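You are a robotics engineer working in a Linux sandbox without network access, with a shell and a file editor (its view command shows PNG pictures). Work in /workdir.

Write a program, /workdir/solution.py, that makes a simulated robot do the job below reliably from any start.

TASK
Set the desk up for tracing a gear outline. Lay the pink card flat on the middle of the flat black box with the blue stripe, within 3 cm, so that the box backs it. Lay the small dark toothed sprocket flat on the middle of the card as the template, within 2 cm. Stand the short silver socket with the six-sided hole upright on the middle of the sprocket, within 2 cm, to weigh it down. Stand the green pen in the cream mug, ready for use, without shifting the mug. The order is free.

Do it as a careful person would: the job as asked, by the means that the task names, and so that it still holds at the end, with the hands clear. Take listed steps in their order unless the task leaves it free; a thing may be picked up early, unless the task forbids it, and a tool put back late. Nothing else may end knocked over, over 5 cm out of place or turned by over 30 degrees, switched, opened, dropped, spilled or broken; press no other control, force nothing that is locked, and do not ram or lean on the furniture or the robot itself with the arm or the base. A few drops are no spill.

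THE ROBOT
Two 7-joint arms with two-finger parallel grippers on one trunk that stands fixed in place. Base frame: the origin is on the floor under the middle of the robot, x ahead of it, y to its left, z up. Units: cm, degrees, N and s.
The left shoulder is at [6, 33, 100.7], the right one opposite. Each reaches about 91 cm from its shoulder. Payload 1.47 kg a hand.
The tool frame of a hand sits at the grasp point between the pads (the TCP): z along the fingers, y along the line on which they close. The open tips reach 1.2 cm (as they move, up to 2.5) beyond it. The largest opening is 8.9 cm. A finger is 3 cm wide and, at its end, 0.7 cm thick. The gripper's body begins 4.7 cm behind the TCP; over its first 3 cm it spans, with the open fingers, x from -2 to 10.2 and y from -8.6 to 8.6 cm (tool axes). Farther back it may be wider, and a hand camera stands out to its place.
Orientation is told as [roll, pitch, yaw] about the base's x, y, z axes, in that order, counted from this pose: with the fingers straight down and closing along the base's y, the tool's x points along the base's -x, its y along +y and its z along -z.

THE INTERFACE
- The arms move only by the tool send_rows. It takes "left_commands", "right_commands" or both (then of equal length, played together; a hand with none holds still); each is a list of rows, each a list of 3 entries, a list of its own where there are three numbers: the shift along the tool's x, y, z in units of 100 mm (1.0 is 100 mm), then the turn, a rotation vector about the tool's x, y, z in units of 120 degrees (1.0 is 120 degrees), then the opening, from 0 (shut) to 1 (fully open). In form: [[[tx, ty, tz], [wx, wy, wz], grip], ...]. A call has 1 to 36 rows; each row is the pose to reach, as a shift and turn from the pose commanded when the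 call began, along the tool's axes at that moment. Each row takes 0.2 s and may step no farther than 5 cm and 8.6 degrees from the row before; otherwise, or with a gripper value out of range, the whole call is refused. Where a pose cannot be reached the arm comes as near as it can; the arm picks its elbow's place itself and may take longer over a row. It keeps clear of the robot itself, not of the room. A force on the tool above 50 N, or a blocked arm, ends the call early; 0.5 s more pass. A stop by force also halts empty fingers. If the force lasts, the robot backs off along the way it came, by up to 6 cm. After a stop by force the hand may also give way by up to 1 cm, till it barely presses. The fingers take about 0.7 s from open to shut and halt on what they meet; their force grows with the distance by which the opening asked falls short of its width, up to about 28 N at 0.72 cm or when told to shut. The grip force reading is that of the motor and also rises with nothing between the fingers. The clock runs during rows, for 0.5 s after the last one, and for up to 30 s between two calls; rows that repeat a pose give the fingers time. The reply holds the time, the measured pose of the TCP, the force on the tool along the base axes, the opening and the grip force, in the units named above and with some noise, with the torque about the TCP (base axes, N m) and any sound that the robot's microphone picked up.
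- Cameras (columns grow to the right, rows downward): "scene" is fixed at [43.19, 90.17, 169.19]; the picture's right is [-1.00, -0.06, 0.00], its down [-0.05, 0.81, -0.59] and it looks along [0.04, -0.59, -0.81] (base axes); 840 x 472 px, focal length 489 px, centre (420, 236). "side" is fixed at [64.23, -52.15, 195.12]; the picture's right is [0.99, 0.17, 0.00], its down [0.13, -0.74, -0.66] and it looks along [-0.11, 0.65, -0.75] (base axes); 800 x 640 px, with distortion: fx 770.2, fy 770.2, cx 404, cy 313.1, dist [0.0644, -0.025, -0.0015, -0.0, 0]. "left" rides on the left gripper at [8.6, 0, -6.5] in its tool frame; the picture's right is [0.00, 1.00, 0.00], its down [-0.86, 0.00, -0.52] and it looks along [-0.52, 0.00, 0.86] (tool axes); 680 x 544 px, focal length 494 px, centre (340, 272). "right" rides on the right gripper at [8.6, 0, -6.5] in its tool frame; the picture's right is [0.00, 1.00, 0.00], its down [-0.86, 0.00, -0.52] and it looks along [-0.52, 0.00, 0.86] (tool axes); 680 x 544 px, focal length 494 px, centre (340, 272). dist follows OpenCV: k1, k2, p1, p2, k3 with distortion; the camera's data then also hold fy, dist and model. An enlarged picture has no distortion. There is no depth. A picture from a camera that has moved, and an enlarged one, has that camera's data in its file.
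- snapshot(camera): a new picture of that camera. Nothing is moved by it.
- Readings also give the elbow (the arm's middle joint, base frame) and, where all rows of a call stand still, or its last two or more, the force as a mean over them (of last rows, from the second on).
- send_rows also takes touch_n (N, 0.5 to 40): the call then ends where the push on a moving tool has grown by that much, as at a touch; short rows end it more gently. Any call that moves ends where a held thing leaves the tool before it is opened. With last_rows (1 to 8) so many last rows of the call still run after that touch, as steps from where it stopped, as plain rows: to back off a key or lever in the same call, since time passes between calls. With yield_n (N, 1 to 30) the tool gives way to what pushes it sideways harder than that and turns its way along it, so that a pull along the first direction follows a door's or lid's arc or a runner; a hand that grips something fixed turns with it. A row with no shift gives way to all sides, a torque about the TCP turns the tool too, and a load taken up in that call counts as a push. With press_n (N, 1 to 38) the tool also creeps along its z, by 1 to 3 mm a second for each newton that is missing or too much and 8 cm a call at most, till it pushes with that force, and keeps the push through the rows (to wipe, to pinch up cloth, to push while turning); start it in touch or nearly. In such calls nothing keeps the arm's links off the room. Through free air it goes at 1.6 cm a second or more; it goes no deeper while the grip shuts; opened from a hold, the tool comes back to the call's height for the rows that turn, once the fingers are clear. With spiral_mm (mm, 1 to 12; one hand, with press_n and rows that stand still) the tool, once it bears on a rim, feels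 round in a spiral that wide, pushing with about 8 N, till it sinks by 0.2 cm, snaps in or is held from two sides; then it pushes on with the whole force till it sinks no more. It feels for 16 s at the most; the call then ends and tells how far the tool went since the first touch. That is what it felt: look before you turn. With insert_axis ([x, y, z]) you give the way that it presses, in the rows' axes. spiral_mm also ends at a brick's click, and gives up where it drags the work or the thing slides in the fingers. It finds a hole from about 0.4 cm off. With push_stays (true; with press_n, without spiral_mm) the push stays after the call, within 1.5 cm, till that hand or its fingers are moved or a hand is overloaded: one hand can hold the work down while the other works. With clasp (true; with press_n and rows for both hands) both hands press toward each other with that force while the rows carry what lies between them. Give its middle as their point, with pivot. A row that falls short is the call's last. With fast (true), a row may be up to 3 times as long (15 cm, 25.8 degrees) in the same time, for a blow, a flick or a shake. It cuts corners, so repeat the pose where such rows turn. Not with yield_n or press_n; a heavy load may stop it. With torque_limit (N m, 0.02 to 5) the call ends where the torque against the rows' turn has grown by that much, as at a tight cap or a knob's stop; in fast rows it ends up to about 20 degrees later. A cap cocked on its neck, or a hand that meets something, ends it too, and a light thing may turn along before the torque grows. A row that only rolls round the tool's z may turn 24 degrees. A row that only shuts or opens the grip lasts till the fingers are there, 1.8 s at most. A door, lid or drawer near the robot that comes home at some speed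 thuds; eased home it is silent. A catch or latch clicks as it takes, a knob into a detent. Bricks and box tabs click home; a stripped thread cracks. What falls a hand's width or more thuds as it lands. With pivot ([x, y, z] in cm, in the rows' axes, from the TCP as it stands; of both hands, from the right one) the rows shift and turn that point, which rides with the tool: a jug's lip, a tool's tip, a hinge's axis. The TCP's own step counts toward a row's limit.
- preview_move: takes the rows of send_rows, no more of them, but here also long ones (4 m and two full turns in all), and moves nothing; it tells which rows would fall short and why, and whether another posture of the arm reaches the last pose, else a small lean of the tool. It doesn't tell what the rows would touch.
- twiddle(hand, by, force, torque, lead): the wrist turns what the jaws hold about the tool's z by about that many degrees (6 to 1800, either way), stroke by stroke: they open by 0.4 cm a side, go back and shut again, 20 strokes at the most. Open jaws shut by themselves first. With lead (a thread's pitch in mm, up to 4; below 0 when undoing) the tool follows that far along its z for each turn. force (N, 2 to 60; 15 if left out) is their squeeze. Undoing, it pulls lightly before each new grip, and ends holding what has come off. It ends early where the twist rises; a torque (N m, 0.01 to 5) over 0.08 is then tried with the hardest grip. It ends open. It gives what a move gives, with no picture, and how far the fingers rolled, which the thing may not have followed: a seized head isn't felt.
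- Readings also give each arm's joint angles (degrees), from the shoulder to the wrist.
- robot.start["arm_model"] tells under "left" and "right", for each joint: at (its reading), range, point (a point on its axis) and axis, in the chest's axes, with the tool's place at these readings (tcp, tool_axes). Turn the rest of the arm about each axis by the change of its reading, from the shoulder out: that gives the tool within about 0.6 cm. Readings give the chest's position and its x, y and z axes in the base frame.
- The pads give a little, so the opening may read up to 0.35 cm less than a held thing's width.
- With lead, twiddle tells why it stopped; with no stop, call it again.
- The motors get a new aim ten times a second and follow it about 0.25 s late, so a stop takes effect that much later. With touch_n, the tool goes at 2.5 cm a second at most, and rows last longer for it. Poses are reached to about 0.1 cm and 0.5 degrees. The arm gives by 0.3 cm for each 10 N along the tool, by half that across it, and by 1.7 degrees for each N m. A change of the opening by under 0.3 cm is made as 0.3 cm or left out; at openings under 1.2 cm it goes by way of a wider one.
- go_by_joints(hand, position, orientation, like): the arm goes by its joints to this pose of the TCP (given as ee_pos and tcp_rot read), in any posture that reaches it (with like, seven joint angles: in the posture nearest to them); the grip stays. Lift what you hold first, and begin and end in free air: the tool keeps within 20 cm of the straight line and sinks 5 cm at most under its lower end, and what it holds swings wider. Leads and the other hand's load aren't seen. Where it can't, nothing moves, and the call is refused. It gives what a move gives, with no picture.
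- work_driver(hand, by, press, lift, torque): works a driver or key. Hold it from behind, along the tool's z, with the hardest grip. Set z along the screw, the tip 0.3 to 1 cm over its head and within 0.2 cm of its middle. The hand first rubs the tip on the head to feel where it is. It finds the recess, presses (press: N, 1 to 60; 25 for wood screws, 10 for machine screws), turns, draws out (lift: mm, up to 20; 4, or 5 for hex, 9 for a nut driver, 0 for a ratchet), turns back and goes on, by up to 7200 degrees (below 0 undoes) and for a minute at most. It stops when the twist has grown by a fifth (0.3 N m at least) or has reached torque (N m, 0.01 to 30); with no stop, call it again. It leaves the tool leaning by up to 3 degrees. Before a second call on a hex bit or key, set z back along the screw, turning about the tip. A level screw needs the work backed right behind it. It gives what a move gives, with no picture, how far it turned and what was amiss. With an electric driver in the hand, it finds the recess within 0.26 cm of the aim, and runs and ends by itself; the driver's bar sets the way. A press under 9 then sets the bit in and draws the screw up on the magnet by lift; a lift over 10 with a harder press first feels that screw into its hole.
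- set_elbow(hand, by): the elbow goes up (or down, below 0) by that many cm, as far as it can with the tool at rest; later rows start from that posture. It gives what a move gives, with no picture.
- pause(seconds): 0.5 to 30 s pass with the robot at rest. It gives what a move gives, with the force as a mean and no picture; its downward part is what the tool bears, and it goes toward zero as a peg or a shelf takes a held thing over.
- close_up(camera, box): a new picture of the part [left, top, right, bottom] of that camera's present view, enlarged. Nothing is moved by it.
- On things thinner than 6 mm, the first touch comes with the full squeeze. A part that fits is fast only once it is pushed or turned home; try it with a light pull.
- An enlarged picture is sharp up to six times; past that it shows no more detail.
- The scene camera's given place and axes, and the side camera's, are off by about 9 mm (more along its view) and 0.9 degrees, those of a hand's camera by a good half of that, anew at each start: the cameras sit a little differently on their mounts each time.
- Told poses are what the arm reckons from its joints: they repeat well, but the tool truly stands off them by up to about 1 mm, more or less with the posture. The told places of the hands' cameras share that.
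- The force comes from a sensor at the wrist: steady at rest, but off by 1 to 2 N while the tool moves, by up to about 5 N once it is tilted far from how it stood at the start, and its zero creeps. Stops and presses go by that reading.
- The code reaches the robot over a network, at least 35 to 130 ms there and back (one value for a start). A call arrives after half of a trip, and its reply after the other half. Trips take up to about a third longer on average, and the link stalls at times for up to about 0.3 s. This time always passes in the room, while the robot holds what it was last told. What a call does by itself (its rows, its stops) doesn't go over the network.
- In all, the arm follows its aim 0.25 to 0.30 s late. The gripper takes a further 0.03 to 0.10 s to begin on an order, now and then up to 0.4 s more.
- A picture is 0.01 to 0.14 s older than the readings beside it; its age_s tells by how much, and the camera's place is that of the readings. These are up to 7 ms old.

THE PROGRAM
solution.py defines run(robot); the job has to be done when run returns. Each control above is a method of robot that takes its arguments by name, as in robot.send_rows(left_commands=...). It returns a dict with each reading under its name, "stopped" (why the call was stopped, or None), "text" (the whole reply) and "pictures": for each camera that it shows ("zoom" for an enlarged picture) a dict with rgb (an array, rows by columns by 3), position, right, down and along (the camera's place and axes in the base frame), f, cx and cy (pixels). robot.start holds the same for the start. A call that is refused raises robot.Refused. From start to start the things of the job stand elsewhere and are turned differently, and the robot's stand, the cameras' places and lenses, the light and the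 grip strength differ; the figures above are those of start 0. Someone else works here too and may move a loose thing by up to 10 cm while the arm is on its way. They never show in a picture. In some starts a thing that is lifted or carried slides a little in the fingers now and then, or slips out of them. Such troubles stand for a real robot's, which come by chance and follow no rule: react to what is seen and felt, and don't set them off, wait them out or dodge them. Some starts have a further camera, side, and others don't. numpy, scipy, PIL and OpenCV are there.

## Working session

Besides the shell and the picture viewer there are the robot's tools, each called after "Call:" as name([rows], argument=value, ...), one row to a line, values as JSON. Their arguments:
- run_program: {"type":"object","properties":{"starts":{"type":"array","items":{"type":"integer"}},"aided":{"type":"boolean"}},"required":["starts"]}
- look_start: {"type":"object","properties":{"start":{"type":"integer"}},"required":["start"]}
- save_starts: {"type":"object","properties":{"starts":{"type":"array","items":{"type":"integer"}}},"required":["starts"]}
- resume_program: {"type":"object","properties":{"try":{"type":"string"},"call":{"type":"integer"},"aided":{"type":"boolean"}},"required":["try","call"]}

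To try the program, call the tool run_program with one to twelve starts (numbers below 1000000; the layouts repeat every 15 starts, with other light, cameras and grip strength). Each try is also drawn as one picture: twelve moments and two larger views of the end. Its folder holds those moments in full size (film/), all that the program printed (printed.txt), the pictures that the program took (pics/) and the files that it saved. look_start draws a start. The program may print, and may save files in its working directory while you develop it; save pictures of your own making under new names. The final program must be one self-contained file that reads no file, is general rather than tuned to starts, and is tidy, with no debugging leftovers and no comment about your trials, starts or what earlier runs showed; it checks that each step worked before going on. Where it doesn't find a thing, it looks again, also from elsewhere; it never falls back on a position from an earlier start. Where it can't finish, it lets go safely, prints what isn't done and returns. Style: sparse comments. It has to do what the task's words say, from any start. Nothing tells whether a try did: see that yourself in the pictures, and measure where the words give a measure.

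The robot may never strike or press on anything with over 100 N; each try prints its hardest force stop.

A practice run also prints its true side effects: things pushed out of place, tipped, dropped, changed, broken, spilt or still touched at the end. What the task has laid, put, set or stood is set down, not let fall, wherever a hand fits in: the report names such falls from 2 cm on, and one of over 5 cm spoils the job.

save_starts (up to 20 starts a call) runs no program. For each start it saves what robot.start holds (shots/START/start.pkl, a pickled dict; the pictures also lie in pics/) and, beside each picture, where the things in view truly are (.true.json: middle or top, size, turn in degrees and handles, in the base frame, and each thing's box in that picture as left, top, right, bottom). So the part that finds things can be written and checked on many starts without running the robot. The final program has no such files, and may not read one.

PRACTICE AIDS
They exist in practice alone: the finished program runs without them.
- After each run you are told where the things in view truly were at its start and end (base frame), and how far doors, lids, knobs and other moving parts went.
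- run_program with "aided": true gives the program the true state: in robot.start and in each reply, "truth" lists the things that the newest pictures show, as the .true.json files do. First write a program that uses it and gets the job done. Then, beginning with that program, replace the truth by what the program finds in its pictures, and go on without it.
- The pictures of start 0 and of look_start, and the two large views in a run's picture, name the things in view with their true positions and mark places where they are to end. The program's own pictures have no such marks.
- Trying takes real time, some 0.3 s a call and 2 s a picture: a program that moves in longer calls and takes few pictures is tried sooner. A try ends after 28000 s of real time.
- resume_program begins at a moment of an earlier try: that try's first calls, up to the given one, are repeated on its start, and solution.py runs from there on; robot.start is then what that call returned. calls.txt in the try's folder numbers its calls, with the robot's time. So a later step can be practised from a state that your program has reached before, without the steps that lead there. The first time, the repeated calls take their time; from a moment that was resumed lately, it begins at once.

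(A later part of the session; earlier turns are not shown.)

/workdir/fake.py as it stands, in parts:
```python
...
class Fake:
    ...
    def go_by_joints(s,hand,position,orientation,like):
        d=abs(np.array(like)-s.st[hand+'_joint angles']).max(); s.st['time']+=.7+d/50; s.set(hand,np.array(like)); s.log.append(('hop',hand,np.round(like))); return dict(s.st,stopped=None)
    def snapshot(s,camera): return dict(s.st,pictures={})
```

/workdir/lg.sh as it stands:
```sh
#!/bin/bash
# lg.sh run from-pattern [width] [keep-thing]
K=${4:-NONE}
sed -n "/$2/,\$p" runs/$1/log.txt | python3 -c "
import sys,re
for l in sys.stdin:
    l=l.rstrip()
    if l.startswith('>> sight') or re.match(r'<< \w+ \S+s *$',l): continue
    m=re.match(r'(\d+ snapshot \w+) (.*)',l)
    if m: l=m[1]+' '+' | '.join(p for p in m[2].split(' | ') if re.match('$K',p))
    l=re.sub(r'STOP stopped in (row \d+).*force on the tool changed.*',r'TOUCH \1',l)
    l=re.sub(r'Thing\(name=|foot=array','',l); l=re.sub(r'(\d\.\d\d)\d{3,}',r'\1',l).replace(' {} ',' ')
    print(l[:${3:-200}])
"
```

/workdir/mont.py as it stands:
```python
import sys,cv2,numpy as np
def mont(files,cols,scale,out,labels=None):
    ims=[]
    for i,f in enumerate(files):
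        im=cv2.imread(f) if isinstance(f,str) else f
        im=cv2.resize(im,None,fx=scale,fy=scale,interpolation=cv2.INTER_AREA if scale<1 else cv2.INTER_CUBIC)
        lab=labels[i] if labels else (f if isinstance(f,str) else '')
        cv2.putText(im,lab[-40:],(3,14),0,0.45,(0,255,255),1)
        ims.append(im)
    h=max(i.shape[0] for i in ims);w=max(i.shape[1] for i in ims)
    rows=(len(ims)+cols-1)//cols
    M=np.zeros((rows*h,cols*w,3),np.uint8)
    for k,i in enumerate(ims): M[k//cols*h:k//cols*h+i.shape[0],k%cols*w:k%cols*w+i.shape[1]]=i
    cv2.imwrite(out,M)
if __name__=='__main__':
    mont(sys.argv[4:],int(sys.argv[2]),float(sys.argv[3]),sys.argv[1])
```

```bash
cd /workdir && ./lg.sh 022_start14 '^111 ' 200 card 2>/dev/null | grep -v plan_pinch | head -110
```

```text
111 t189.7 go_by right 0 [22.99, 4.86, 89.93] [21.6, -0.6, -158.8] F [-0.3, -0.4, 0.8] op 3.65 0.0 q [61, 8, 12, 118, -15, 73, 59]
112 go_by_joints REFUSED it found no way there; nothing moved [ 67.  14.  17. 117. -30.  85.  60.]
113 t191.9 send_ right 8 [21.09, 2.3, 88.36] [40.0, -1.6, -144.9] F [-0.4, -0.9, 0.5] op 3.65 0.0 q [67, 14, 16, 118, -28, 84, 60]
114 go_by_joints REFUSED it found no way there; nothing moved [ 73.  21.  21. 116. -44.  97.  61.]
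115 t192.7 send_ right 8 [21.11, 2.3, 88.37] [39.9, -1.5, -144.9] F [-0.3, -0.9, 0.6] op 3.65 0.1 q [67, 14, 16, 118, -28, 84, 60]
!! lay the right arm fell short
!! advance the right arm fell short
>> recover
>> advance card
>> lay card box
116 go_by_joints REFUSED it found no way there; nothing moved [ 66.  27.  36. 117. -63.  98. -31.]
117 go_by_joints REFUSED it found no way there; nothing moved [ 67.  20.  26. 117. -46.  91.  14.]
118 t195.2 send_ right 16 [21.11, 2.3, 88.36] [39.9, -1.6, -144.9] F [-0.4, -0.9, 0.5] op 3.65 0.2 q [67, 14, 16, 118, -28, 84, 60]
!! lay the right arm fell short
!! advance the right arm fell short
>> recover
>> advance card
>> lay card box
119 t198.0 go_by right 0 [35.24, -7.0, 99.34] [29.9, -2.1, -166.2] F [-0.2, -0.7, 0.7] op 3.65 0.0 q [51, 0, 4, 113, -21, 89, 45]  like [43, 0, 12, 113, -21, 89, 45] [35.3 -7.  99.3]
120 t200.2 go_by right 0 [41.4, -22.05, 110.07] [18.6, -0.6, 176.2] F [-0.2, -0.5, 0.3] op 3.65 0.0 q [18, -13, 8, 109, -14, 94, 30]
121 t201.9 go_by right 0 [27.36, -45.3, 128.47] [0.0, 14.8, 150.2] F [-0.2, -0.4, 0.0] op 3.65 0.0 q [-30, -40, 0, 100, 0, 105, 0]
122 t204.1 go_by left 0 [36.77, 36.17, 116.71] [-16.1, -6.1, -160.0] F [1.3, -1.5, 0.7] op 3.6 0.1 q [-2, -20, 5, 103, -11, 108, 19]
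123 t205.6 go_by left 0 [37.6, 22.07, 105.57] [-42.9, -12.7, -171.5] F [2.5, -4.1, 1.7] op 3.6 0.1 q [23, 1, 14, 106, -23, 112, 39]  like [28, 1, 9, 106, -23, 112, 39] [ 37.6  22.  105.5]
124 t207.7 go_by left 0 [30.21, 9.56, 95.36] [-68.8, -7.8, 166.4] F [2.9, -6.5, 3.9] op 3.6 0.1 q [55, 21, 15, 109, -35, 115, 59]
125 t209.3 go_by left 0 [17.05, 2.78, 86.0] [-90.2, -0.2, 130.0] F [1.6, -6.6, 4.4] op 3.6 0.1 q [86, 41, 17, 112, -46, 118, 78]
126 t210.2 go_by left 0 [17.11, 2.73, 82.08] [-90.2, -0.1, 130.1] F [1.4, -6.5, 4.5] op 3.6 0.0 q [87, 47, 16, 109, -47, 116, 81]
127 t213.2 send_ left 12 {'touch_n': 4.0} [21.69, 6.6, 82.02] [-90.1, -0.2, 130.1] F [1.4, -6.6, 4.4] op 3.6 0.0 q [82, 42, 14, 120, -50, 110, 82]
128 t214.3 send_ left 1 [21.73, 6.62, 82.06] [-90.2, -0.1, 130.1] F [1.6, -6.3, 6.3] op 0.25 24.1 q [82, 42, 14, 120, -50, 110, 82]
129 t215.3 send_ left 2 [21.73, 6.62, 82.06] [-90.2, -0.1, 130.1] F [1.8, -6.3, 6.7] op 0.25 24.4 q [82, 42, 14, 120, -50, 110, 82]
130 t218.3 send_ left 8 [25.65, 6.54, 90.07] [-90.0, -0.2, 130.1] F [1.3, -6.5, 4.3] op 0.25 24.5 q [78, 28, 14, 126, -54, 112, 72]
131 t219.5 go_by left 0 [25.65, 6.53, 94.07] [-90.0, -0.2, 130.1] F [1.5, -6.6, 4.2] op 0.25 24.4 q [78, 22, 15, 127, -55, 114, 68]
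132 t221.0 go_by left 0 [39.71, -4.33, 92.0] [-55.2, -11.8, 134.8] F [2.0, -5.2, 3.2] op 0.25 23.6 q [63, 30, 7, 95, -48, 94, 33]
133 t222.5 go_by left 0 [62.46, -7.69, 102.94] [-40.1, 0.0, 120.1] F [0.8, -2.7, 2.3] op 0.25 24.1 q [48, 38, 0, 63, -41, 74, -2]
134 t223.5 go_by left 0 [62.51, -7.68, 98.8] [-40.0, -0.1, 120.2] F [1.0, -3.0, 2.1] op 0.12 23.6 q [47, 39, 0, 68, -42, 69, 1]
!! lay the card slipped
!! advance the card slipped
>> recover
>> note_slip
135 t224.3 send_ left 1 [62.48, -7.71, 98.89] [-40.1, -0.1, 120.2] F [0.9, -3.1, 2.3] op 0.12 23.6 q [47, 39, 0, 68, -42, 69, 1]
136 t225.3 send_ left 2 [62.48, -7.71, 98.88] [-40.1, -0.1, 120.2] F [0.9, -3.0, 2.2] op 0.12 23.3 q [47, 39, 0, 68, -42, 69, 1]
137 t226.5 send_ left 2 [62.48, -7.71, 98.88] [-40.1, -0.1, 120.2] F [0.9, -3.1, 2.2] op 1.48 0.0 q [47, 39, 0, 68, -42, 69, 1]
>> advance card
>> search card
138 t228.4 go_by left 0 [61.77, -7.84, 107.9] [0.1, 31.1, -179.9] F [0.1, -0.9, 1.0] op 1.48 0.1 q [32, 26, 14, 74, -31, 60, 54]
139 t229.8 send_ left 1 [61.81, -7.79, 107.87] [0.0, 31.0, -179.8] F [0.0, -1.2, 1.0] op 8.88 0.1 q [32, 26, 14, 74, -31, 60, 54]
140 snapshot left card [60.2, -11.1, 82.1] y-95.0 t0
<< sight 0.1s 'card', ([ 60.13, -10.89,  81.85]), yaw=85.0, score=0.99)
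<< search 0.3s 'card', ([ 60.13, -10.89,  81.85]), yaw=85.0, score=0.99)
>> advance card
>> lay card box
>> bring_to_edge 'card', ([ 60.13, -10.89,  81.85]), yaw=85.0, score=0.99) 'box', ([71.93, -2.17, 81.85]), yaw=265.20, score=0.96)
>> slide 'card', ([ 60.13, -10.89,  81.85]), yaw=85.0, score=0.99)
141 t241.5 go_by left 0 [61.38, -3.59, 114.99] [1.2, 30.8, -173.5] F [-0.1, -1.3, 1.2] op 8.88 0.1 q [31, 22, 13, 69, -28, 70, 53]
142 t242.7 go_by left 0 [60.33, 13.16, 121.77] [-5.6, 27.9, -168.6] F [0.8, -1.8, 1.5] op 8.88 0.0 q [22, 9, 8, 73, -24, 81, 43]
143 t243.7 go_by left 0 [53.77, 27.72, 126.87] [-9.4, 23.0, -163.0] F [1.0, -1.7, 1.7] op 8.88 0.0 q [14, -3, 2, 77, -20, 92, 32]
144 t245.8 go_by left 0 [30.76, 43.33, 131.82] [-8.4, 10.1, -153.8] F [0.7, -1.6, 0.7] op 8.88 0.0 q [-10, -27, -1, 83, -12, 116, 10]
145 t246.9 go_by left 0 [27.48, 45.28, 128.46] [-0.2, 15.2, -150.2] F [0.7, -1.2, 0.8] op 8.88 0.0 q [-30, -40, 0, 100, 0, 105, 0]
146 t248.1 go_by right 0 [40.72, -43.28, 123.77] [5.9, 10.7, 154.9] F [0.1, 0.1, 0.3] op 3.65 0.1 q [-23, -22, 8, 96, -4, 96, 10]
147 t250.0 go_by right 0 [52.22, -36.59, 115.91] [7.8, 7.7, 161.7] F [-0.4, 0.0, 0.3] op 3.65 0.1 q [-18, -5, 18, 93, -8, 87, 18]
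148 t251.1 go_by right 0 [59.74, -25.23, 105.63] [5.9, 4.2, 168.9] F [-0.2, -0.2, -0.2] op 3.65 0.1 q [-10, 12, 24, 89, -12, 79, 27]
149 t252.3 go_by right 0 [61.54, -10.96, 94.52] [0.2, 0.0, 175.1] F [-0.4, 0.0, -0.2] op 3.65 0.1 q [-3, 29, 32, 86, -16, 70, 36]
150 snapshot right card [60.2, -11.1, 82.1] y-95.0 t0
<< sight 0.1s 'card', ([ 58.76, -11.01,  81.85]), yaw=85.5, score=0.71)
151 pause {'seconds': 0.6}
152 snapshot right card [60.2, -11.1, 82.1] y-95.0 t0
<< sight 0.1s 'card', ([ 58.71, -11.01,  81.85]), yaw=85.5, score=0.71)
!! slide the card is no longer where it was
!! bring_to_edge the card is no longer where it was
!! lay the card is no longer where it was
!! advance the card is no longer where it was
>> recover
>> advance card
>> lay card box
>> bring_to_edge 'card', ([ 58.71, -11.01,  81.85]), yaw=85.5, score=0.71) 'box', ([71.93, -2.17, 81.85]), yaw=265.20, score=0.96)
>> slide 'card', ([ 58.71, -11.01,  81.85]), yaw=85.5, score=0.71)
153 t257.6 go_by right 0 [60.34, -11.0, 94.56] [0.1, 0.1, 175.5] F [0.0, 0.1, -0.2] op 3.65 0.0 q [-7, 28, 37, 89, -18, 69, 38]
154 snapshot right card [60.2, -11.1, 82.1] y-95.0 t0
<< sight 0.1s 'card', ([ 58.98, -11.06,  81.85]), yaw=86.0, score=0.66)
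155 t259.1 send_ right 4 [60.63, -11.06, 85.31] [0.1, 0.1, 175.5] F [0.2, 0.2, 0.1] op 3.65 0.1 q [-6, 34, 34, 96, -22, 57, 40]
156 t260.7 send_ right 7 {'touch_n': 2.5} [60.61, -11.1, 84.72] [0.0, 0.1, 175.5] F [-0.1, 0.2, 1.1] op 3.65 0.1 q [-5, 34, 33, 96, -22, 56, 40] TOUCH row 5
157 t268.5 send_ right 36 {'press_n': 7.0} [36.6, -10.88, 84.67] [-0.2, 0.2, 175.5] F [2.3, 0.4, 6.4] op 3.65 0.6 q [-7, -9, 43, 146, 9, 40, 33]
158 t269.2 send_ right 1 {'press_n': 7.0} [36.26, -10.97, 84.65] [-0.1, 0.3, 175.5] F [2.4, 0.8, 6.1] op 3.65 0.2 q [-7, -10, 43, 146, 10, 41, 33]
159 t270.2 send_ right 2 [36.03, -11.14, 85.26] [0.2, -0.1, 175.5] F [-0.2, 0.2, 0.0] op 3.65 0.1 q [-6, -11, 43, 146, 11, 42, 32]
160 t271.8 send_ right 4 [36.3, -11.02, 94.78] [0.1, -0.1, 175.5] F [-0.1, -0.1, -0.1] op 3.65 0.0 q [-4, -21, 37, 137, 14, 61, 28]
161 snapshot right card [36.2, -10.8, 82.1] y-94.0 t0
<< sight 0.1s 'card', ([ 36.13, -10.89,  81.85]), yaw=86.0, score=1.0)
162 pause {'seconds': 0.6}
163 snapshot right card [36.2, -10.8, 82.1] y-94.0 t0
<< sight 0.1s 'card', ([ 36.13, -10.89,  81.85]), yaw=86.0, score=1.0)
>> advance card
>> lay card box
>> bring_to_edge 'card', ([ 36.13, -10.89,  81.85]), yaw=86.0, score=1.0) 'box', ([71.93, -2.17, 81.85]), yaw=265.20, score=0.96)
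>> slide 'card', ([ 36.13, -10.89,  81.85]), yaw=86.0, score=1.0)
164 t282.6 go_by right 0 [37.81, -10.87, 94.56] [0.2, -0.2, 176.0] F [0.2, -0.1, -0.1] op 3.65 0.2 q [0, -17, 33, 135, 10, 60, 30]
165 snapshot right card [36.2, -10.8, 82.1] y-94.0 t0
<< sight 0.1s 'card', ([ 36.18, -10.89,  81.85]), yaw=85.5, score=0.93)
166 t284.1 send_ right 4 [37.82, -10.9, 85.28] [0.1, 0.0, 176.0] F [-0.2, 0.1, 0.0] op 3.65 0.1 q [-1, -6, 36, 143, 6, 42, 35]
167 t285.7 send_ right 7 {'touch_n': 2.5} [37.8, -10.86, 84.72] [0.0, 0.0, 176.0] F [-0.2, 0.1, 0.9] op 3.65 0.0 q [-1, -6, 36, 144, 5, 41, 35] TOUCH row 5
168 t289.7 send_ right 17 {'press_n': 7.0} [30.02, -10.78, 84.67] [-0.1, 0.3, 176.0] F [2.0, 0.7, 6.2] op 3.65 0.8 q [8, -20, 37, 155, 17, 42, 34]
169 t290.7 send_ right 2 [29.76, -10.92, 85.26] [0.1, 0.0, 176.0] F [-0.1, 0.1, 0.0] op 3.65 0.1 q [8, -21, 36, 155, 18, 44, 33]
170 t292.1 send_ right 4 [30.0, -10.82, 94.65] [-0.2, 0.3, 176.0] F [-0.2, 0.1, 0.3] op 3.65 0.1 q [10, -32, 30, 146, 17, 63, 32]
171 snapshot right card [28.8, -10.7, 82.1] y-94.0 t0
<< sight 0.1s 'card', ([ 28.66, -10.72,  81.85]), yaw=86.0, score=0.95)
>> advance card
>> lay card box
>> bring_to_edge 'card', ([ 28.66, -10.72,  81.85]), yaw=86.0, score=0.95) 'box', ([71.93, -2.17, 81.85]), yaw=265.20, score=0.96)
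>> slide 'card', ([ 28.66, -10.72,  81.85]), yaw=86.0, score=0.95)
172 t301.4 go_by right 0 [30.3, -10.75, 94.53] [-0.1, 0.1, 175.9] F [0.1, -0.2, 0.0] op 3.65 0.0 q [8, -31, 31, 145, 18, 63, 31]
173 snapshot right card [28.8, -10.7, 82.1] y-94.0 t0
<< sight 0.1s 'card', ([ 28.66, -10.72,  81.85]), yaw=85.5, score=0.91)
```

```bash
cd /workdir && grep -n "21[6-9]\.\|22[0-4]\." runs/022_start14/calls.txt; cat > solution.py <<'EOF'
import numpy as np
from scipy.spatial.transform import Rotation
def run(robot):
    def look(s):
        R=Rotation.from_euler('xyz',s['left_tcp_rot'],degrees=True).as_matrix()@np.diag([-1.,1,-1])
        r=robot.snapshot(camera='left')
        t=[t for t in r['truth'] if 'card' in t['name']]
        print(s['time'],s['left_ee_pos'],s['left_opening'],[(R.T@(np.array(c['centre'])-s['left_ee_pos'])).round(2) for c in t],[(c['centre'],c['yaw'],c['tilt']) for c in t], s.get('text','')[-200:].split('\n')[-1])
    look(robot.start)
    for p,o,q in (([25.65, 6.53, 94.07],[-90.0, -0.2, 130.1],[78, 22, 15, 127, -55, 114, 68]),([39.71, -4.33, 92.0],[-55.2, -11.8, 134.8],[63, 30, 7, 95, -48, 94, 33]),([62.46, -7.69, 102.94],[-40.1, 0.0, 120.1],[48, 38, 0, 63, -41, 74, -2]),([62.51, -7.68, 98.8],[-40.0, -0.1, 120.2],[47, 39, 0, 68, -42, 69, 1])):
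        look(robot.go_by_joints(hand='left',position=p,orientation=o,like=q))
    for k in range(3): look(robot.pause(seconds=1))
EOF
```

```text
116:116 218.3 s send_rows
117:117 219.5 s go_by_joints
118:118 221.0 s go_by_joints
119:119 222.5 s go_by_joints
120:120 223.5 s go_by_joints
121:121 224.3 s send_rows
```

Call:
resume_program(try="022_start14", call=116, aided=true)

```text
start 14: the program ran to its end; ended at 217 s after 15 calls; force stops 0; side effects: job card is still touched; job card doesn't lie flat; picture: runs/025_start14/film.png
truly, at the start (base frame, cm): index card middle [28.5, 7.0, 82.1], turned -86.0 degrees; drive belt box middle [71.9, -2.3, 84.0], turned 175.0 degrees; thirteen-tooth sprocket middle [39.3, -37.5, 82.3], turned 140.0 degrees; socket middle [48.0, 16.4, 83.8], turned -149.0 degrees; pen middle [50.5, -6.3, 82.5], turned -122.0 degrees; mug middle [42.4, 28.8, 86.7], turned 72.0 degrees
truly, at the end (base frame, cm): index card middle [65.4, -6.6, 95.3], turned -83.0 degrees; drive belt box middle [71.9, -2.3, 84.0], turned 175.0 degrees; thirteen-tooth sprocket middle [39.3, -37.5, 82.3], turned 140.0 degrees; socket middle [48.0, 16.4, 83.8], turned -149.0 degrees; pen middle [41.4, 27.9, 88.5], turned -70.0 degrees; mug middle [42.4, 28.8, 86.7], turned 72.0 degrees; radio middle [72.2, -40.0, 91.6], turned -90.0 degrees; radio volume knob middle [67.0, -45.2, 87.6], turned to 0.0 degrees (shut 0.0, open 270.0); radio tuning knob middle [67.0, -49.9, 87.6], turned to 0.0 degrees (shut 0.0, open 270.0)
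truly, parts that move: radio volume knob turns from 0 (shut) to 270 (open) degrees: 0 at the start, 0 to 0 on the way, 0 at the end; radio tuning knob turns from 0 (shut) to 270 (open) degrees: 0 at the start, 0 to 0 on the way, 0 at the end
205.4 [25.64, 6.52, 90.14] 0.25 [array([ 0.33, -0.05,  4.24])] [([29.1, 9.0, 90.2], -84.0, 0)] chest axes: [[1.0, 0.0, 0.0], [0.0, 1.0, 0.0], [0.0, 0.0, 1.0]]
206.5 [25.65, 6.54, 94.11] 0.25 [array([ 0.34, -0.08,  4.22])] [([29.1, 9.0, 94.2], -84.0, 0)] chest axes: [[1.0, 0.0, 0.0], [0.0, 1.0, 0.0], [0.0, 0.0, 1.0]]
208.8 [39.66, -4.38, 91.96] 0.25 [array([ 0.31, -0.06,  4.2 ])] [([42.0, -1.8, 89.6], -73.0, 36)] chest axes: [[1.0, 0.0, 0.0], [0.0, 1.0, 0.0], [0.0, 0.0, 1.0]]
210.4 [62.4, -7.74, 102.95] 0.25 [array([ 0.38, -0.11,  4.73])] [([65.3, -6.5, 99.4], -83.0, 50)] chest axes: [[1.0, 0.0001, 0.0], [-0.0001, 1.0, 0.0], [0.0, 0.0, 1.0]]
212.1 [62.51, -7.75, 98.86] 0.25 [array([ 0.45, -0.06,  4.71])] [([65.4, -6.6, 95.3], -83.0, 50)] chest axes: [[1.0, 0.0, 0.0], [0.0, 1.0, 0.0], [0.0, 0.0, 1.0]]
213.7 [62.51, -7.76, 98.85] 0.25 [array([ 0.45, -0.07,  4.7 ])] [([65.4, -6.6, 95.3], -83.0, 50)] chest axes: [[1.0, 0.0, 0.0], [0.0, 1.0, 0.0], [0.0, 0.0, 1.0]]
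215.3 [62.51, -7.76, 98.85] 0.25 [array([ 0.45, -0.07,  4.7 ])] [([65.4, -6.6, 95.3], -83.0, 50)] chest axes: [[1.0, 0.0, 0.0], [0.0, 1.0, 0.0], [0.0, 0.0, 1.0]]
216.9 [62.51, -7.76, 98.85] 0.25 [array([ 0.45, -0.07,  4.7 ])] [([65.4, -6.6, 95.3], -83.0, 50)] chest axes: [[1.0, 0.0, 0.0], [0.0, 1.0, 0.0], [0.0, 0.0, 1.0]]
```

```bash
cd /workdir && ls runs/025_start14/pics/*.png && python3 mont.py m.png 3 0.7 $(ls runs/025_start14/pics/*left.png | head -6)
```

```text
runs/025_start14/pics/144_left.png
runs/025_start14/pics/146_left.png
runs/025_start14/pics/149_left.png
runs/025_start14/pics/151_left.png
runs/025_start14/pics/153_left.png
runs/025_start14/pics/155_left.png
runs/025_start14/pics/157_left.png
runs/025_start14/pics/159_left.png
```

View /workdir/m.png

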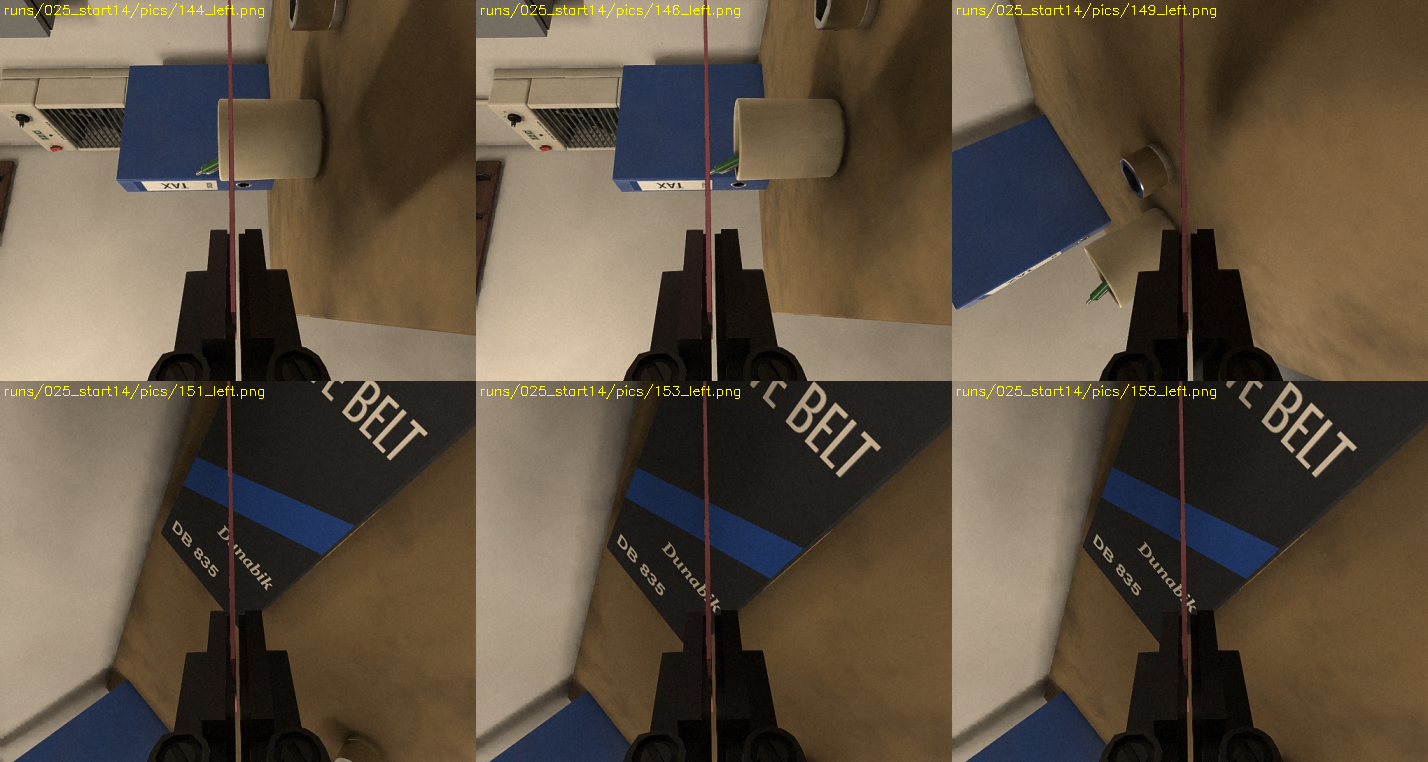

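```bash
cd /workdir && sed -n 96,116p runs/022_start14/calls.txt; cat > solution.py <<'EOF'
import numpy as np
from scipy.spatial.transform import Rotation
def run(robot):
    def look(s):
        R=Rotation.from_euler('xyz',s['left_tcp_rot'],degrees=True).as_matrix()@np.diag([-1.,1,-1])
        r=robot.snapshot(camera='left')
        t=[t for t in r['truth'] if 'card' in t['name']]
        print(s['time'],s['left_ee_pos'],s['left_opening'],[(R.T@(np.array(c['centre'])-s['left_ee_pos'])).round(2) for c in t],[(c['centre'],c['yaw'],c['tilt']) for c in t])
    look(robot.start)
    look(robot.send_rows(left_commands=[[[0,0,.05*k],[0,0,0],.406] for k in range(1,13)],touch_n=4))
    look(robot.send_rows(left_commands=[[[0,0,0],[0,0,0],0]]))
    look(robot.send_rows(left_commands=[[[0,0,0],[0,0,0],0]]*2))
EOF
```

```text
96 182.2 s send_rows
97 184.6 s send_rows
98 185.6 s send_rows
99 187.0 s send_rows
100 187.0 s snapshot
101 189.7 s go_by_joints
102 191.9 s send_rows
103 192.7 s send_rows
104 195.2 s send_rows
105 198.0 s go_by_joints
106 200.2 s go_by_joints
107 201.9 s go_by_joints
108 204.1 s go_by_joints
109 205.6 s go_by_joints
110 207.7 s go_by_joints
111 209.3 s go_by_joints
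112 210.2 s go_by_joints
113 213.2 s send_rows
114 214.3 s send_rows
115 215.3 s send_rows
116 218.3 s send_rows
```

Call:
resume_program(try="022_start14", call=112, aided=true)

```text
start 14: the program ran to its end; ended at 203 s after 7 calls; force stops 0; side effects: job card is still touched; picture: runs/026_start14/film.png
truly, at the start (base frame, cm): index card middle [28.5, 7.0, 82.1], turned -86.0 degrees; drive belt box middle [71.9, -2.3, 84.0], turned 175.0 degrees; thirteen-tooth sprocket middle [39.3, -37.5, 82.3], turned 140.0 degrees; socket middle [48.0, 16.4, 83.8], turned -149.0 degrees; pen middle [50.5, -6.3, 82.5], turned -122.0 degrees; mug middle [42.4, 28.8, 86.7], turned 72.0 degrees
truly, at the end (base frame, cm): index card middle [25.0, 8.9, 82.1], turned -84.0 degrees; drive belt box middle [71.9, -2.3, 84.0], turned 175.0 degrees; thirteen-tooth sprocket middle [39.3, -37.5, 82.3], turned 140.0 degrees; socket middle [48.0, 16.4, 83.8], turned -149.0 degrees; pen middle [41.4, 27.9, 88.5], turned -70.0 degrees; mug middle [42.4, 28.8, 86.7], turned 72.0 degrees
truly, parts that move: radio volume knob turns from 0 (shut) to 270 (open) degrees: 0 at the start, 0 to 0 on the way, 0 at the end; radio tuning knob turns from 0 (shut) to 270 (open) degrees: 0 at the start, 0 to 0 on the way, 0 at the end
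198.0 [17.01, 2.68, 82.1] 3.6 [array([ 0.39,  0.02, 10.12])] [([25.0, 8.9, 82.1], -84.0, 0)]
201.1 [21.66, 6.54, 82.1] 3.6 [array([0.35, 0.01, 4.07])] [([25.0, 8.9, 82.1], -84.0, 0)]
202.3 [21.65, 6.54, 82.1] 0.25 [array([0.35, 0.01, 4.08])] [([25.0, 8.9, 82.1], -84.0, 0)]
203.3 [21.65, 6.54, 82.1] 0.25 [array([0.35, 0.01, 4.08])] [([25.0, 8.9, 82.1], -84.0, 0)]
```

```bash
cd /workdir && cat > solution.py <<'EOF'
import numpy as np
def run(robot):
    def look(s):
        r=robot.snapshot(camera='scene')
        print(s['time'],s['right_ee_pos'],s['right_tcp_rot'],[(c['centre'],c['yaw'],c['tilt']) for c in r['truth'] if 'card' in c['name']])
    look(robot.start)
    look(robot.go_by_joints(hand='right',position=[22.99,4.86,89.93],orientation=[21.6,-0.6,-158.8],like=[61,8,12,118,-15,73,59]))
    look(robot.pause(seconds=3))
    look(robot.go_by_joints(hand='right',position=[35.3,-7,99.3],orientation=[29.9,-2.1,-166.2],like=[43,0,12,113,-21,89,45]))
EOF
```

```text
(no output)
```

Call:
resume_program(try="022_start14", call=100, aided=true)

```text
start 14: the program ran to its end; ended at 184 s after 7 calls; force stops 0; side effects: none; picture: runs/027_start14/film.png
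truly, at the start (base frame, cm): index card middle [28.5, 7.0, 82.1], turned -86.0 degrees; drive belt box middle [71.9, -2.3, 84.0], turned 175.0 degrees; thirteen-tooth sprocket middle [39.3, -37.5, 82.3], turned 140.0 degrees; socket middle [48.0, 16.4, 83.8], turned -149.0 degrees; pen middle [50.5, -6.3, 82.5], turned -122.0 degrees; mug middle [42.4, 28.8, 86.7], turned 72.0 degrees
truly, at the end (base frame, cm): index card middle [25.0, 8.9, 82.1], turned -84.0 degrees; drive belt box middle [71.9, -2.3, 84.0], turned 175.0 degrees; thirteen-tooth sprocket middle [39.3, -37.5, 82.3], turned 140.0 degrees; socket middle [48.0, 16.4, 83.8], turned -149.0 degrees; pen middle [41.4, 27.9, 88.5], turned -70.0 degrees; mug middle [42.4, 28.8, 86.7], turned 72.0 degrees
176.8 [27.99, 8.36, 94.79] [-0.1, 0.1, -175.3] [([25.0, 8.9, 82.1], -84.0, 0)]
178.0 [22.96, 4.88, 89.9] [21.5, -0.6, -158.9] [([25.0, 8.9, 82.1], -84.0, 0)]
181.6 [23.01, 4.88, 89.9] [21.5, -0.7, -159.0] [([25.0, 8.9, 82.1], -84.0, 0)]
183.6 [35.27, -6.94, 99.32] [29.7, -2.3, -166.2] [([25.0, 8.9, 82.1], -84.0, 0)]
```

```bash
cd /workdir && cat > solution.py <<'EOF'
def run(robot):
    r=robot.snapshot(camera='scene')
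    print([(c['centre'],c['yaw'],c['tilt']) for c in r['truth'] if 'card' in c['name']])
EOF
grep -l slipped runs/*/printed.txt | xargs grep -H slipped
```

```text
runs/014_start1/printed.txt:Setback: the socket slipped
runs/014_start2/printed.txt:Setback: the pen slipped
runs/014_start2/printed.txt:Setback: the sprocket slipped
runs/014_start3/printed.txt:Setback: the sprocket slipped
runs/014_start4/printed.txt:Setback: the socket slipped
runs/021_start8/printed.txt:Setback: the socket slipped
runs/022_start14/printed.txt:Setback: the card slipped
```

Call:
resume_program(try="022_start14", call=121, aided=true)

```text
start 14: the program ran to its end; ended at 211 s after 1 calls; force stops 0; side effects: job card is still touched; job card doesn't lie flat; picture: runs/028_start14/film.png
truly, at the start (base frame, cm): index card middle [28.5, 7.0, 82.1], turned -86.0 degrees; drive belt box middle [71.9, -2.3, 84.0], turned 175.0 degrees; thirteen-tooth sprocket middle [39.3, -37.5, 82.3], turned 140.0 degrees; socket middle [48.0, 16.4, 83.8], turned -149.0 degrees; pen middle [50.5, -6.3, 82.5], turned -122.0 degrees; mug middle [42.4, 28.8, 86.7], turned 72.0 degrees
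truly, at the end (base frame, cm): index card middle [64.9, -6.6, 95.8], turned -83.0 degrees; drive belt box middle [71.9, -2.3, 84.0], turned 175.0 degrees; thirteen-tooth sprocket middle [39.3, -37.5, 82.3], turned 140.0 degrees; socket middle [48.0, 16.4, 83.8], turned -149.0 degrees; pen middle [41.4, 27.9, 88.5], turned -70.0 degrees; mug middle [42.4, 28.8, 86.7], turned 72.0 degrees; radio middle [72.2, -40.0, 91.6], turned -90.0 degrees; radio volume knob middle [67.0, -45.2, 87.6], turned to 0.0 degrees (shut 0.0, open 270.0); radio tuning knob middle [67.0, -49.9, 87.6], turned to 0.0 degrees (shut 0.0, open 270.0)
truly, parts that move: radio volume knob turns from 0 (shut) to 270 (open) degrees: 0 at the start, 0 to 0 on the way, 0 at the end; radio tuning knob turns from 0 (shut) to 270 (open) degrees: 0 at the start, 0 to 0 on the way, 0 at the end
[([64.9, -6.6, 95.8], -83.0, 50)]
```

```bash
cd /workdir && for r in 014_start1 014_start2 014_start3 014_start4 021_start8; do echo == $r; grep -B7 -m2 "^!! [a-z_]* the [a-z]* slipped" runs/$r/log.txt | grep -v "^<<\|^>>" | cut -c1-250; done
```

```text
== 014_start1
115 t201.2 send_ left 1 {} [76.66, 3.71, 88.93] [-0.1, -19.9, 0.1] F [-0.2, -0.3, 0.3] op 7.08 0.1 q [15, 55, 19, 55, -29, 56, -143] 
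116 t203.5 send_ left 8 {'touch_n': 4.0} [77.87, 3.68, 85.47] [-0.1, -19.8, 0.1] F [-0.1, -0.3, 0.3] op 7.08 0.0 q [16, 61, 18, 50, -29, 55, -144] 
117 t205.2 send_ left 1 {} [77.84, 3.67, 85.43] [0.0, -19.8, 0.0] F [0.5, -0.6, 0.2] op 4.17 27.1 q [16, 61, 18, 50, -29, 54, -144] 
118 t206.3 send_ left 2 {} [77.84, 3.67, 85.43] [-0.1, -19.8, 0.0] F [-0.2, -0.3, 0.2] op 4.17 26.9 q [16, 61, 18, 50, -29, 54, -144] 
119 t207.3 send_ left 2 {} [77.88, 3.69, 86.42] [-0.1, -19.8, 0.0] F [-0.6, -0.9, -1.7] op 4.17 26.5 q [16, 60, 19, 49, -29, 56, -144] 
120 t208.8 send_ left 3 {} [75.81, 3.72, 92.13] [-0.2, -19.9, 0.1] F [-0.6, -0.2, -0.2] op 0.0 21.1 q [14, 52, 20, 56, -28, 58, -144] STOP stopped in row 3 (left hand): the held thing left the tool; the commanded pose is now the measured one
!! grasp the socket slipped
!! stack the socket slipped
== 014_start2
29 t54.6 send_ left 2 {} [46.93, 4.04, 85.89] [0.0, 0.1, -80.6] F [-0.1, -0.2, 0.3] op 3.6 0.1 q [19, 14, 18, 119, -6, 48, 139] 
30 t57.0 send_ left 10 {'touch_n': 2.5} [47.0, 4.07, 84.48] [0.0, 0.1, -80.6] F [-0.8, 0.5, 0.8] op 3.6 0.0 q [19, 16, 17, 119, -6, 46, 139] STOP stopped in row 9 (left hand): the force on the tool changed by as much as was asked; the commanded pose 
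31 t57.8 send_ left 1 {} [46.88, 3.96, 84.58] [0.1, 0.1, -80.7] F [-0.4, -0.1, 0.4] op 3.6 0.0 q [19, 16, 17, 119, -6, 46, 139] 
32 t59.0 send_ left 1 {} [46.89, 3.96, 84.58] [0.1, 0.1, -80.4] F [-0.3, -0.2, 0.2] op 1.24 27.7 q [19, 16, 17, 119, -6, 46, 140] 
33 t60.0 send_ left 2 {} [46.89, 3.96, 84.58] [0.1, 0.1, -80.4] F [-0.3, -0.1, 0.2] op 1.24 28.2 q [19, 16, 17, 119, -6, 46, 140] 
34 t61.0 send_ left 2 {} [46.86, 3.98, 85.63] [0.0, 0.1, -80.4] F [-0.6, -0.2, 0.2] op 1.24 28.1 q [19, 14, 17, 119, -6, 47, 139] 
35 t62.0 send_ left 3 {} [46.8, 3.98, 91.56] [0.1, 0.1, -80.4] F [-0.1, 0.2, 0.0] op 0.0 22.7 q [19, 9, 18, 115, -4, 56, 138] STOP stopped in row 3 (left hand): the held thing left the tool; the commanded pose is now the measured one
!! grasp the pen slipped
!! stand_pen the pen slipped
== 014_start3
115 t218.9 send_ right 1 {} [61.34, -29.06, 83.85] [0.1, 0.0, -156.9] F [0.0, -0.1, -0.1] op 8.87 0.0 q [-16, 26, 22, 106, -13, 50, -10] 
116 t220.6 send_ right 1 {} [61.37, -29.1, 83.9] [0.1, 0.0, -156.9] F [0.3, 0.0, -0.1] op 7.19 21.0 q [-16, 26, 22, 106, -13, 50, -10] 
117 t221.5 send_ right 2 {} [61.37, -29.1, 83.9] [0.1, 0.0, -156.9] F [0.0, -0.1, -0.1] op 7.19 20.7 q [-16, 26, 22, 106, -13, 50, -10] 
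118 t222.5 send_ right 2 {} [61.29, -29.08, 84.82] [0.1, 0.0, -156.9] F [0.1, -0.2, -1.3] op 7.19 20.4 q [-16, 25, 22, 106, -12, 51, -11] 
119 t223.8 send_ right 3 {} [61.32, -29.08, 90.91] [0.1, 0.0, -156.9] F [-0.1, -0.1, -1.1] op 7.19 20.7 q [-16, 20, 23, 102, -9, 59, -13] 
120 t226.1 go_by right 0 {} [60.87, -3.97, 102.01] [0.1, -0.2, -135.9] F [0.5, -0.5, -0.4] op 0.61 3.2 q [9, 34, 30, 65, -16, 85, -8] STOP stopped (right hand): the held thing left the tool; the commanded pose is now the measured one
!! stack the sprocket slipped
!! advance the sprocket slipped
== 014_start4
127 t219.3 send_ left 1 {} [66.46, 23.34, 88.81] [0.1, 9.9, 165.1] F [-0.3, 0.0, -0.3] op 7.07 0.0 q [-9, 26, 20, 100, -11, 46, 1] 
128 t221.6 send_ left 8 {'touch_n': 4.0} [67.1, 23.14, 85.29] [0.1, 9.9, 165.1] F [-0.4, 0.0, -0.2] op 7.07 0.1 q [-8, 30, 19, 100, -12, 42, 2] 
129 t223.3 send_ left 1 {} [67.09, 23.13, 85.3] [0.1, 10.0, 165.1] F [-0.4, -0.1, -0.1] op 4.16 28.1 q [-8, 30, 19, 100, -12, 42, 2] 
130 t224.4 send_ left 2 {} [67.09, 23.13, 85.3] [0.1, 10.0, 165.1] F [-0.5, -0.2, -0.4] op 4.16 27.7 q [-8, 30, 19, 100, -12, 42, 2] 
131 t225.4 send_ left 2 {} [67.07, 23.11, 86.26] [0.1, 10.0, 165.1] F [-0.2, -0.1, -2.4] op 4.16 27.7 q [-8, 29, 20, 100, -12, 43, 2] 
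132 t226.8 send_ left 3 {} [66.1, 23.42, 92.28] [-0.1, 10.0, 165.1] F [-0.4, 0.0, -0.1] op 0.0 5.5 q [-9, 23, 21, 99, -9, 50, 0] STOP stopped in row 3 (left hand): the held thing left the tool; the commanded pose is now the measured one
!! grasp the socket slipped
!! stack the socket slipped
== 021_start8
137 t249.4 send_ left 1 {} [77.48, 50.04, 89.01] [-0.1, 19.8, -149.8] F [-0.3, 0.5, -0.9] op 7.17 0.1 q [4, 46, -24, 72, 14, 46, 12]  
138 t251.7 send_ left 8 {'touch_n': 4.0} [78.5, 50.7, 85.61] [-0.1, 19.8, -149.8] F [-0.4, 0.4, -1.0] op 7.17 0.0 q [2, 52, -22, 69, 15, 44, 11]  
139 t253.4 send_ left 1 {} [78.5, 50.72, 85.64] [-0.1, 19.9, -149.8] F [-0.4, 0.9, -0.9] op 4.17 27.8 q [2, 52, -22, 69, 15, 44, 11]  
140 t254.5 send_ left 2 {} [78.51, 50.72, 85.64] [-0.1, 19.9, -149.8] F [-0.7, 1.0, -1.0] op 4.17 27.2 q [2, 52, -22, 69, 15, 44, 11]  
141 t255.7 send_ left 2 {} [78.52, 50.73, 86.63] [-0.1, 19.9, -149.8] F [-0.5, 0.4, -3.1] op 4.17 27.6 q [2, 51, -22, 68, 15, 45, 11]  
142 t257.1 send_ left 3 {} [76.79, 49.63, 92.35] [0.0, 20.1, -149.9] F [-0.2, 0.5, -0.9] op 1.76 2.5 q [4, 43, -24, 73, 13, 48, 12] STOP stopped in row 3 (left hand): the held thing left the tool; the commanded pose is now the measured one 
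!! grasp the socket slipped
!! stack the socket slipped
```

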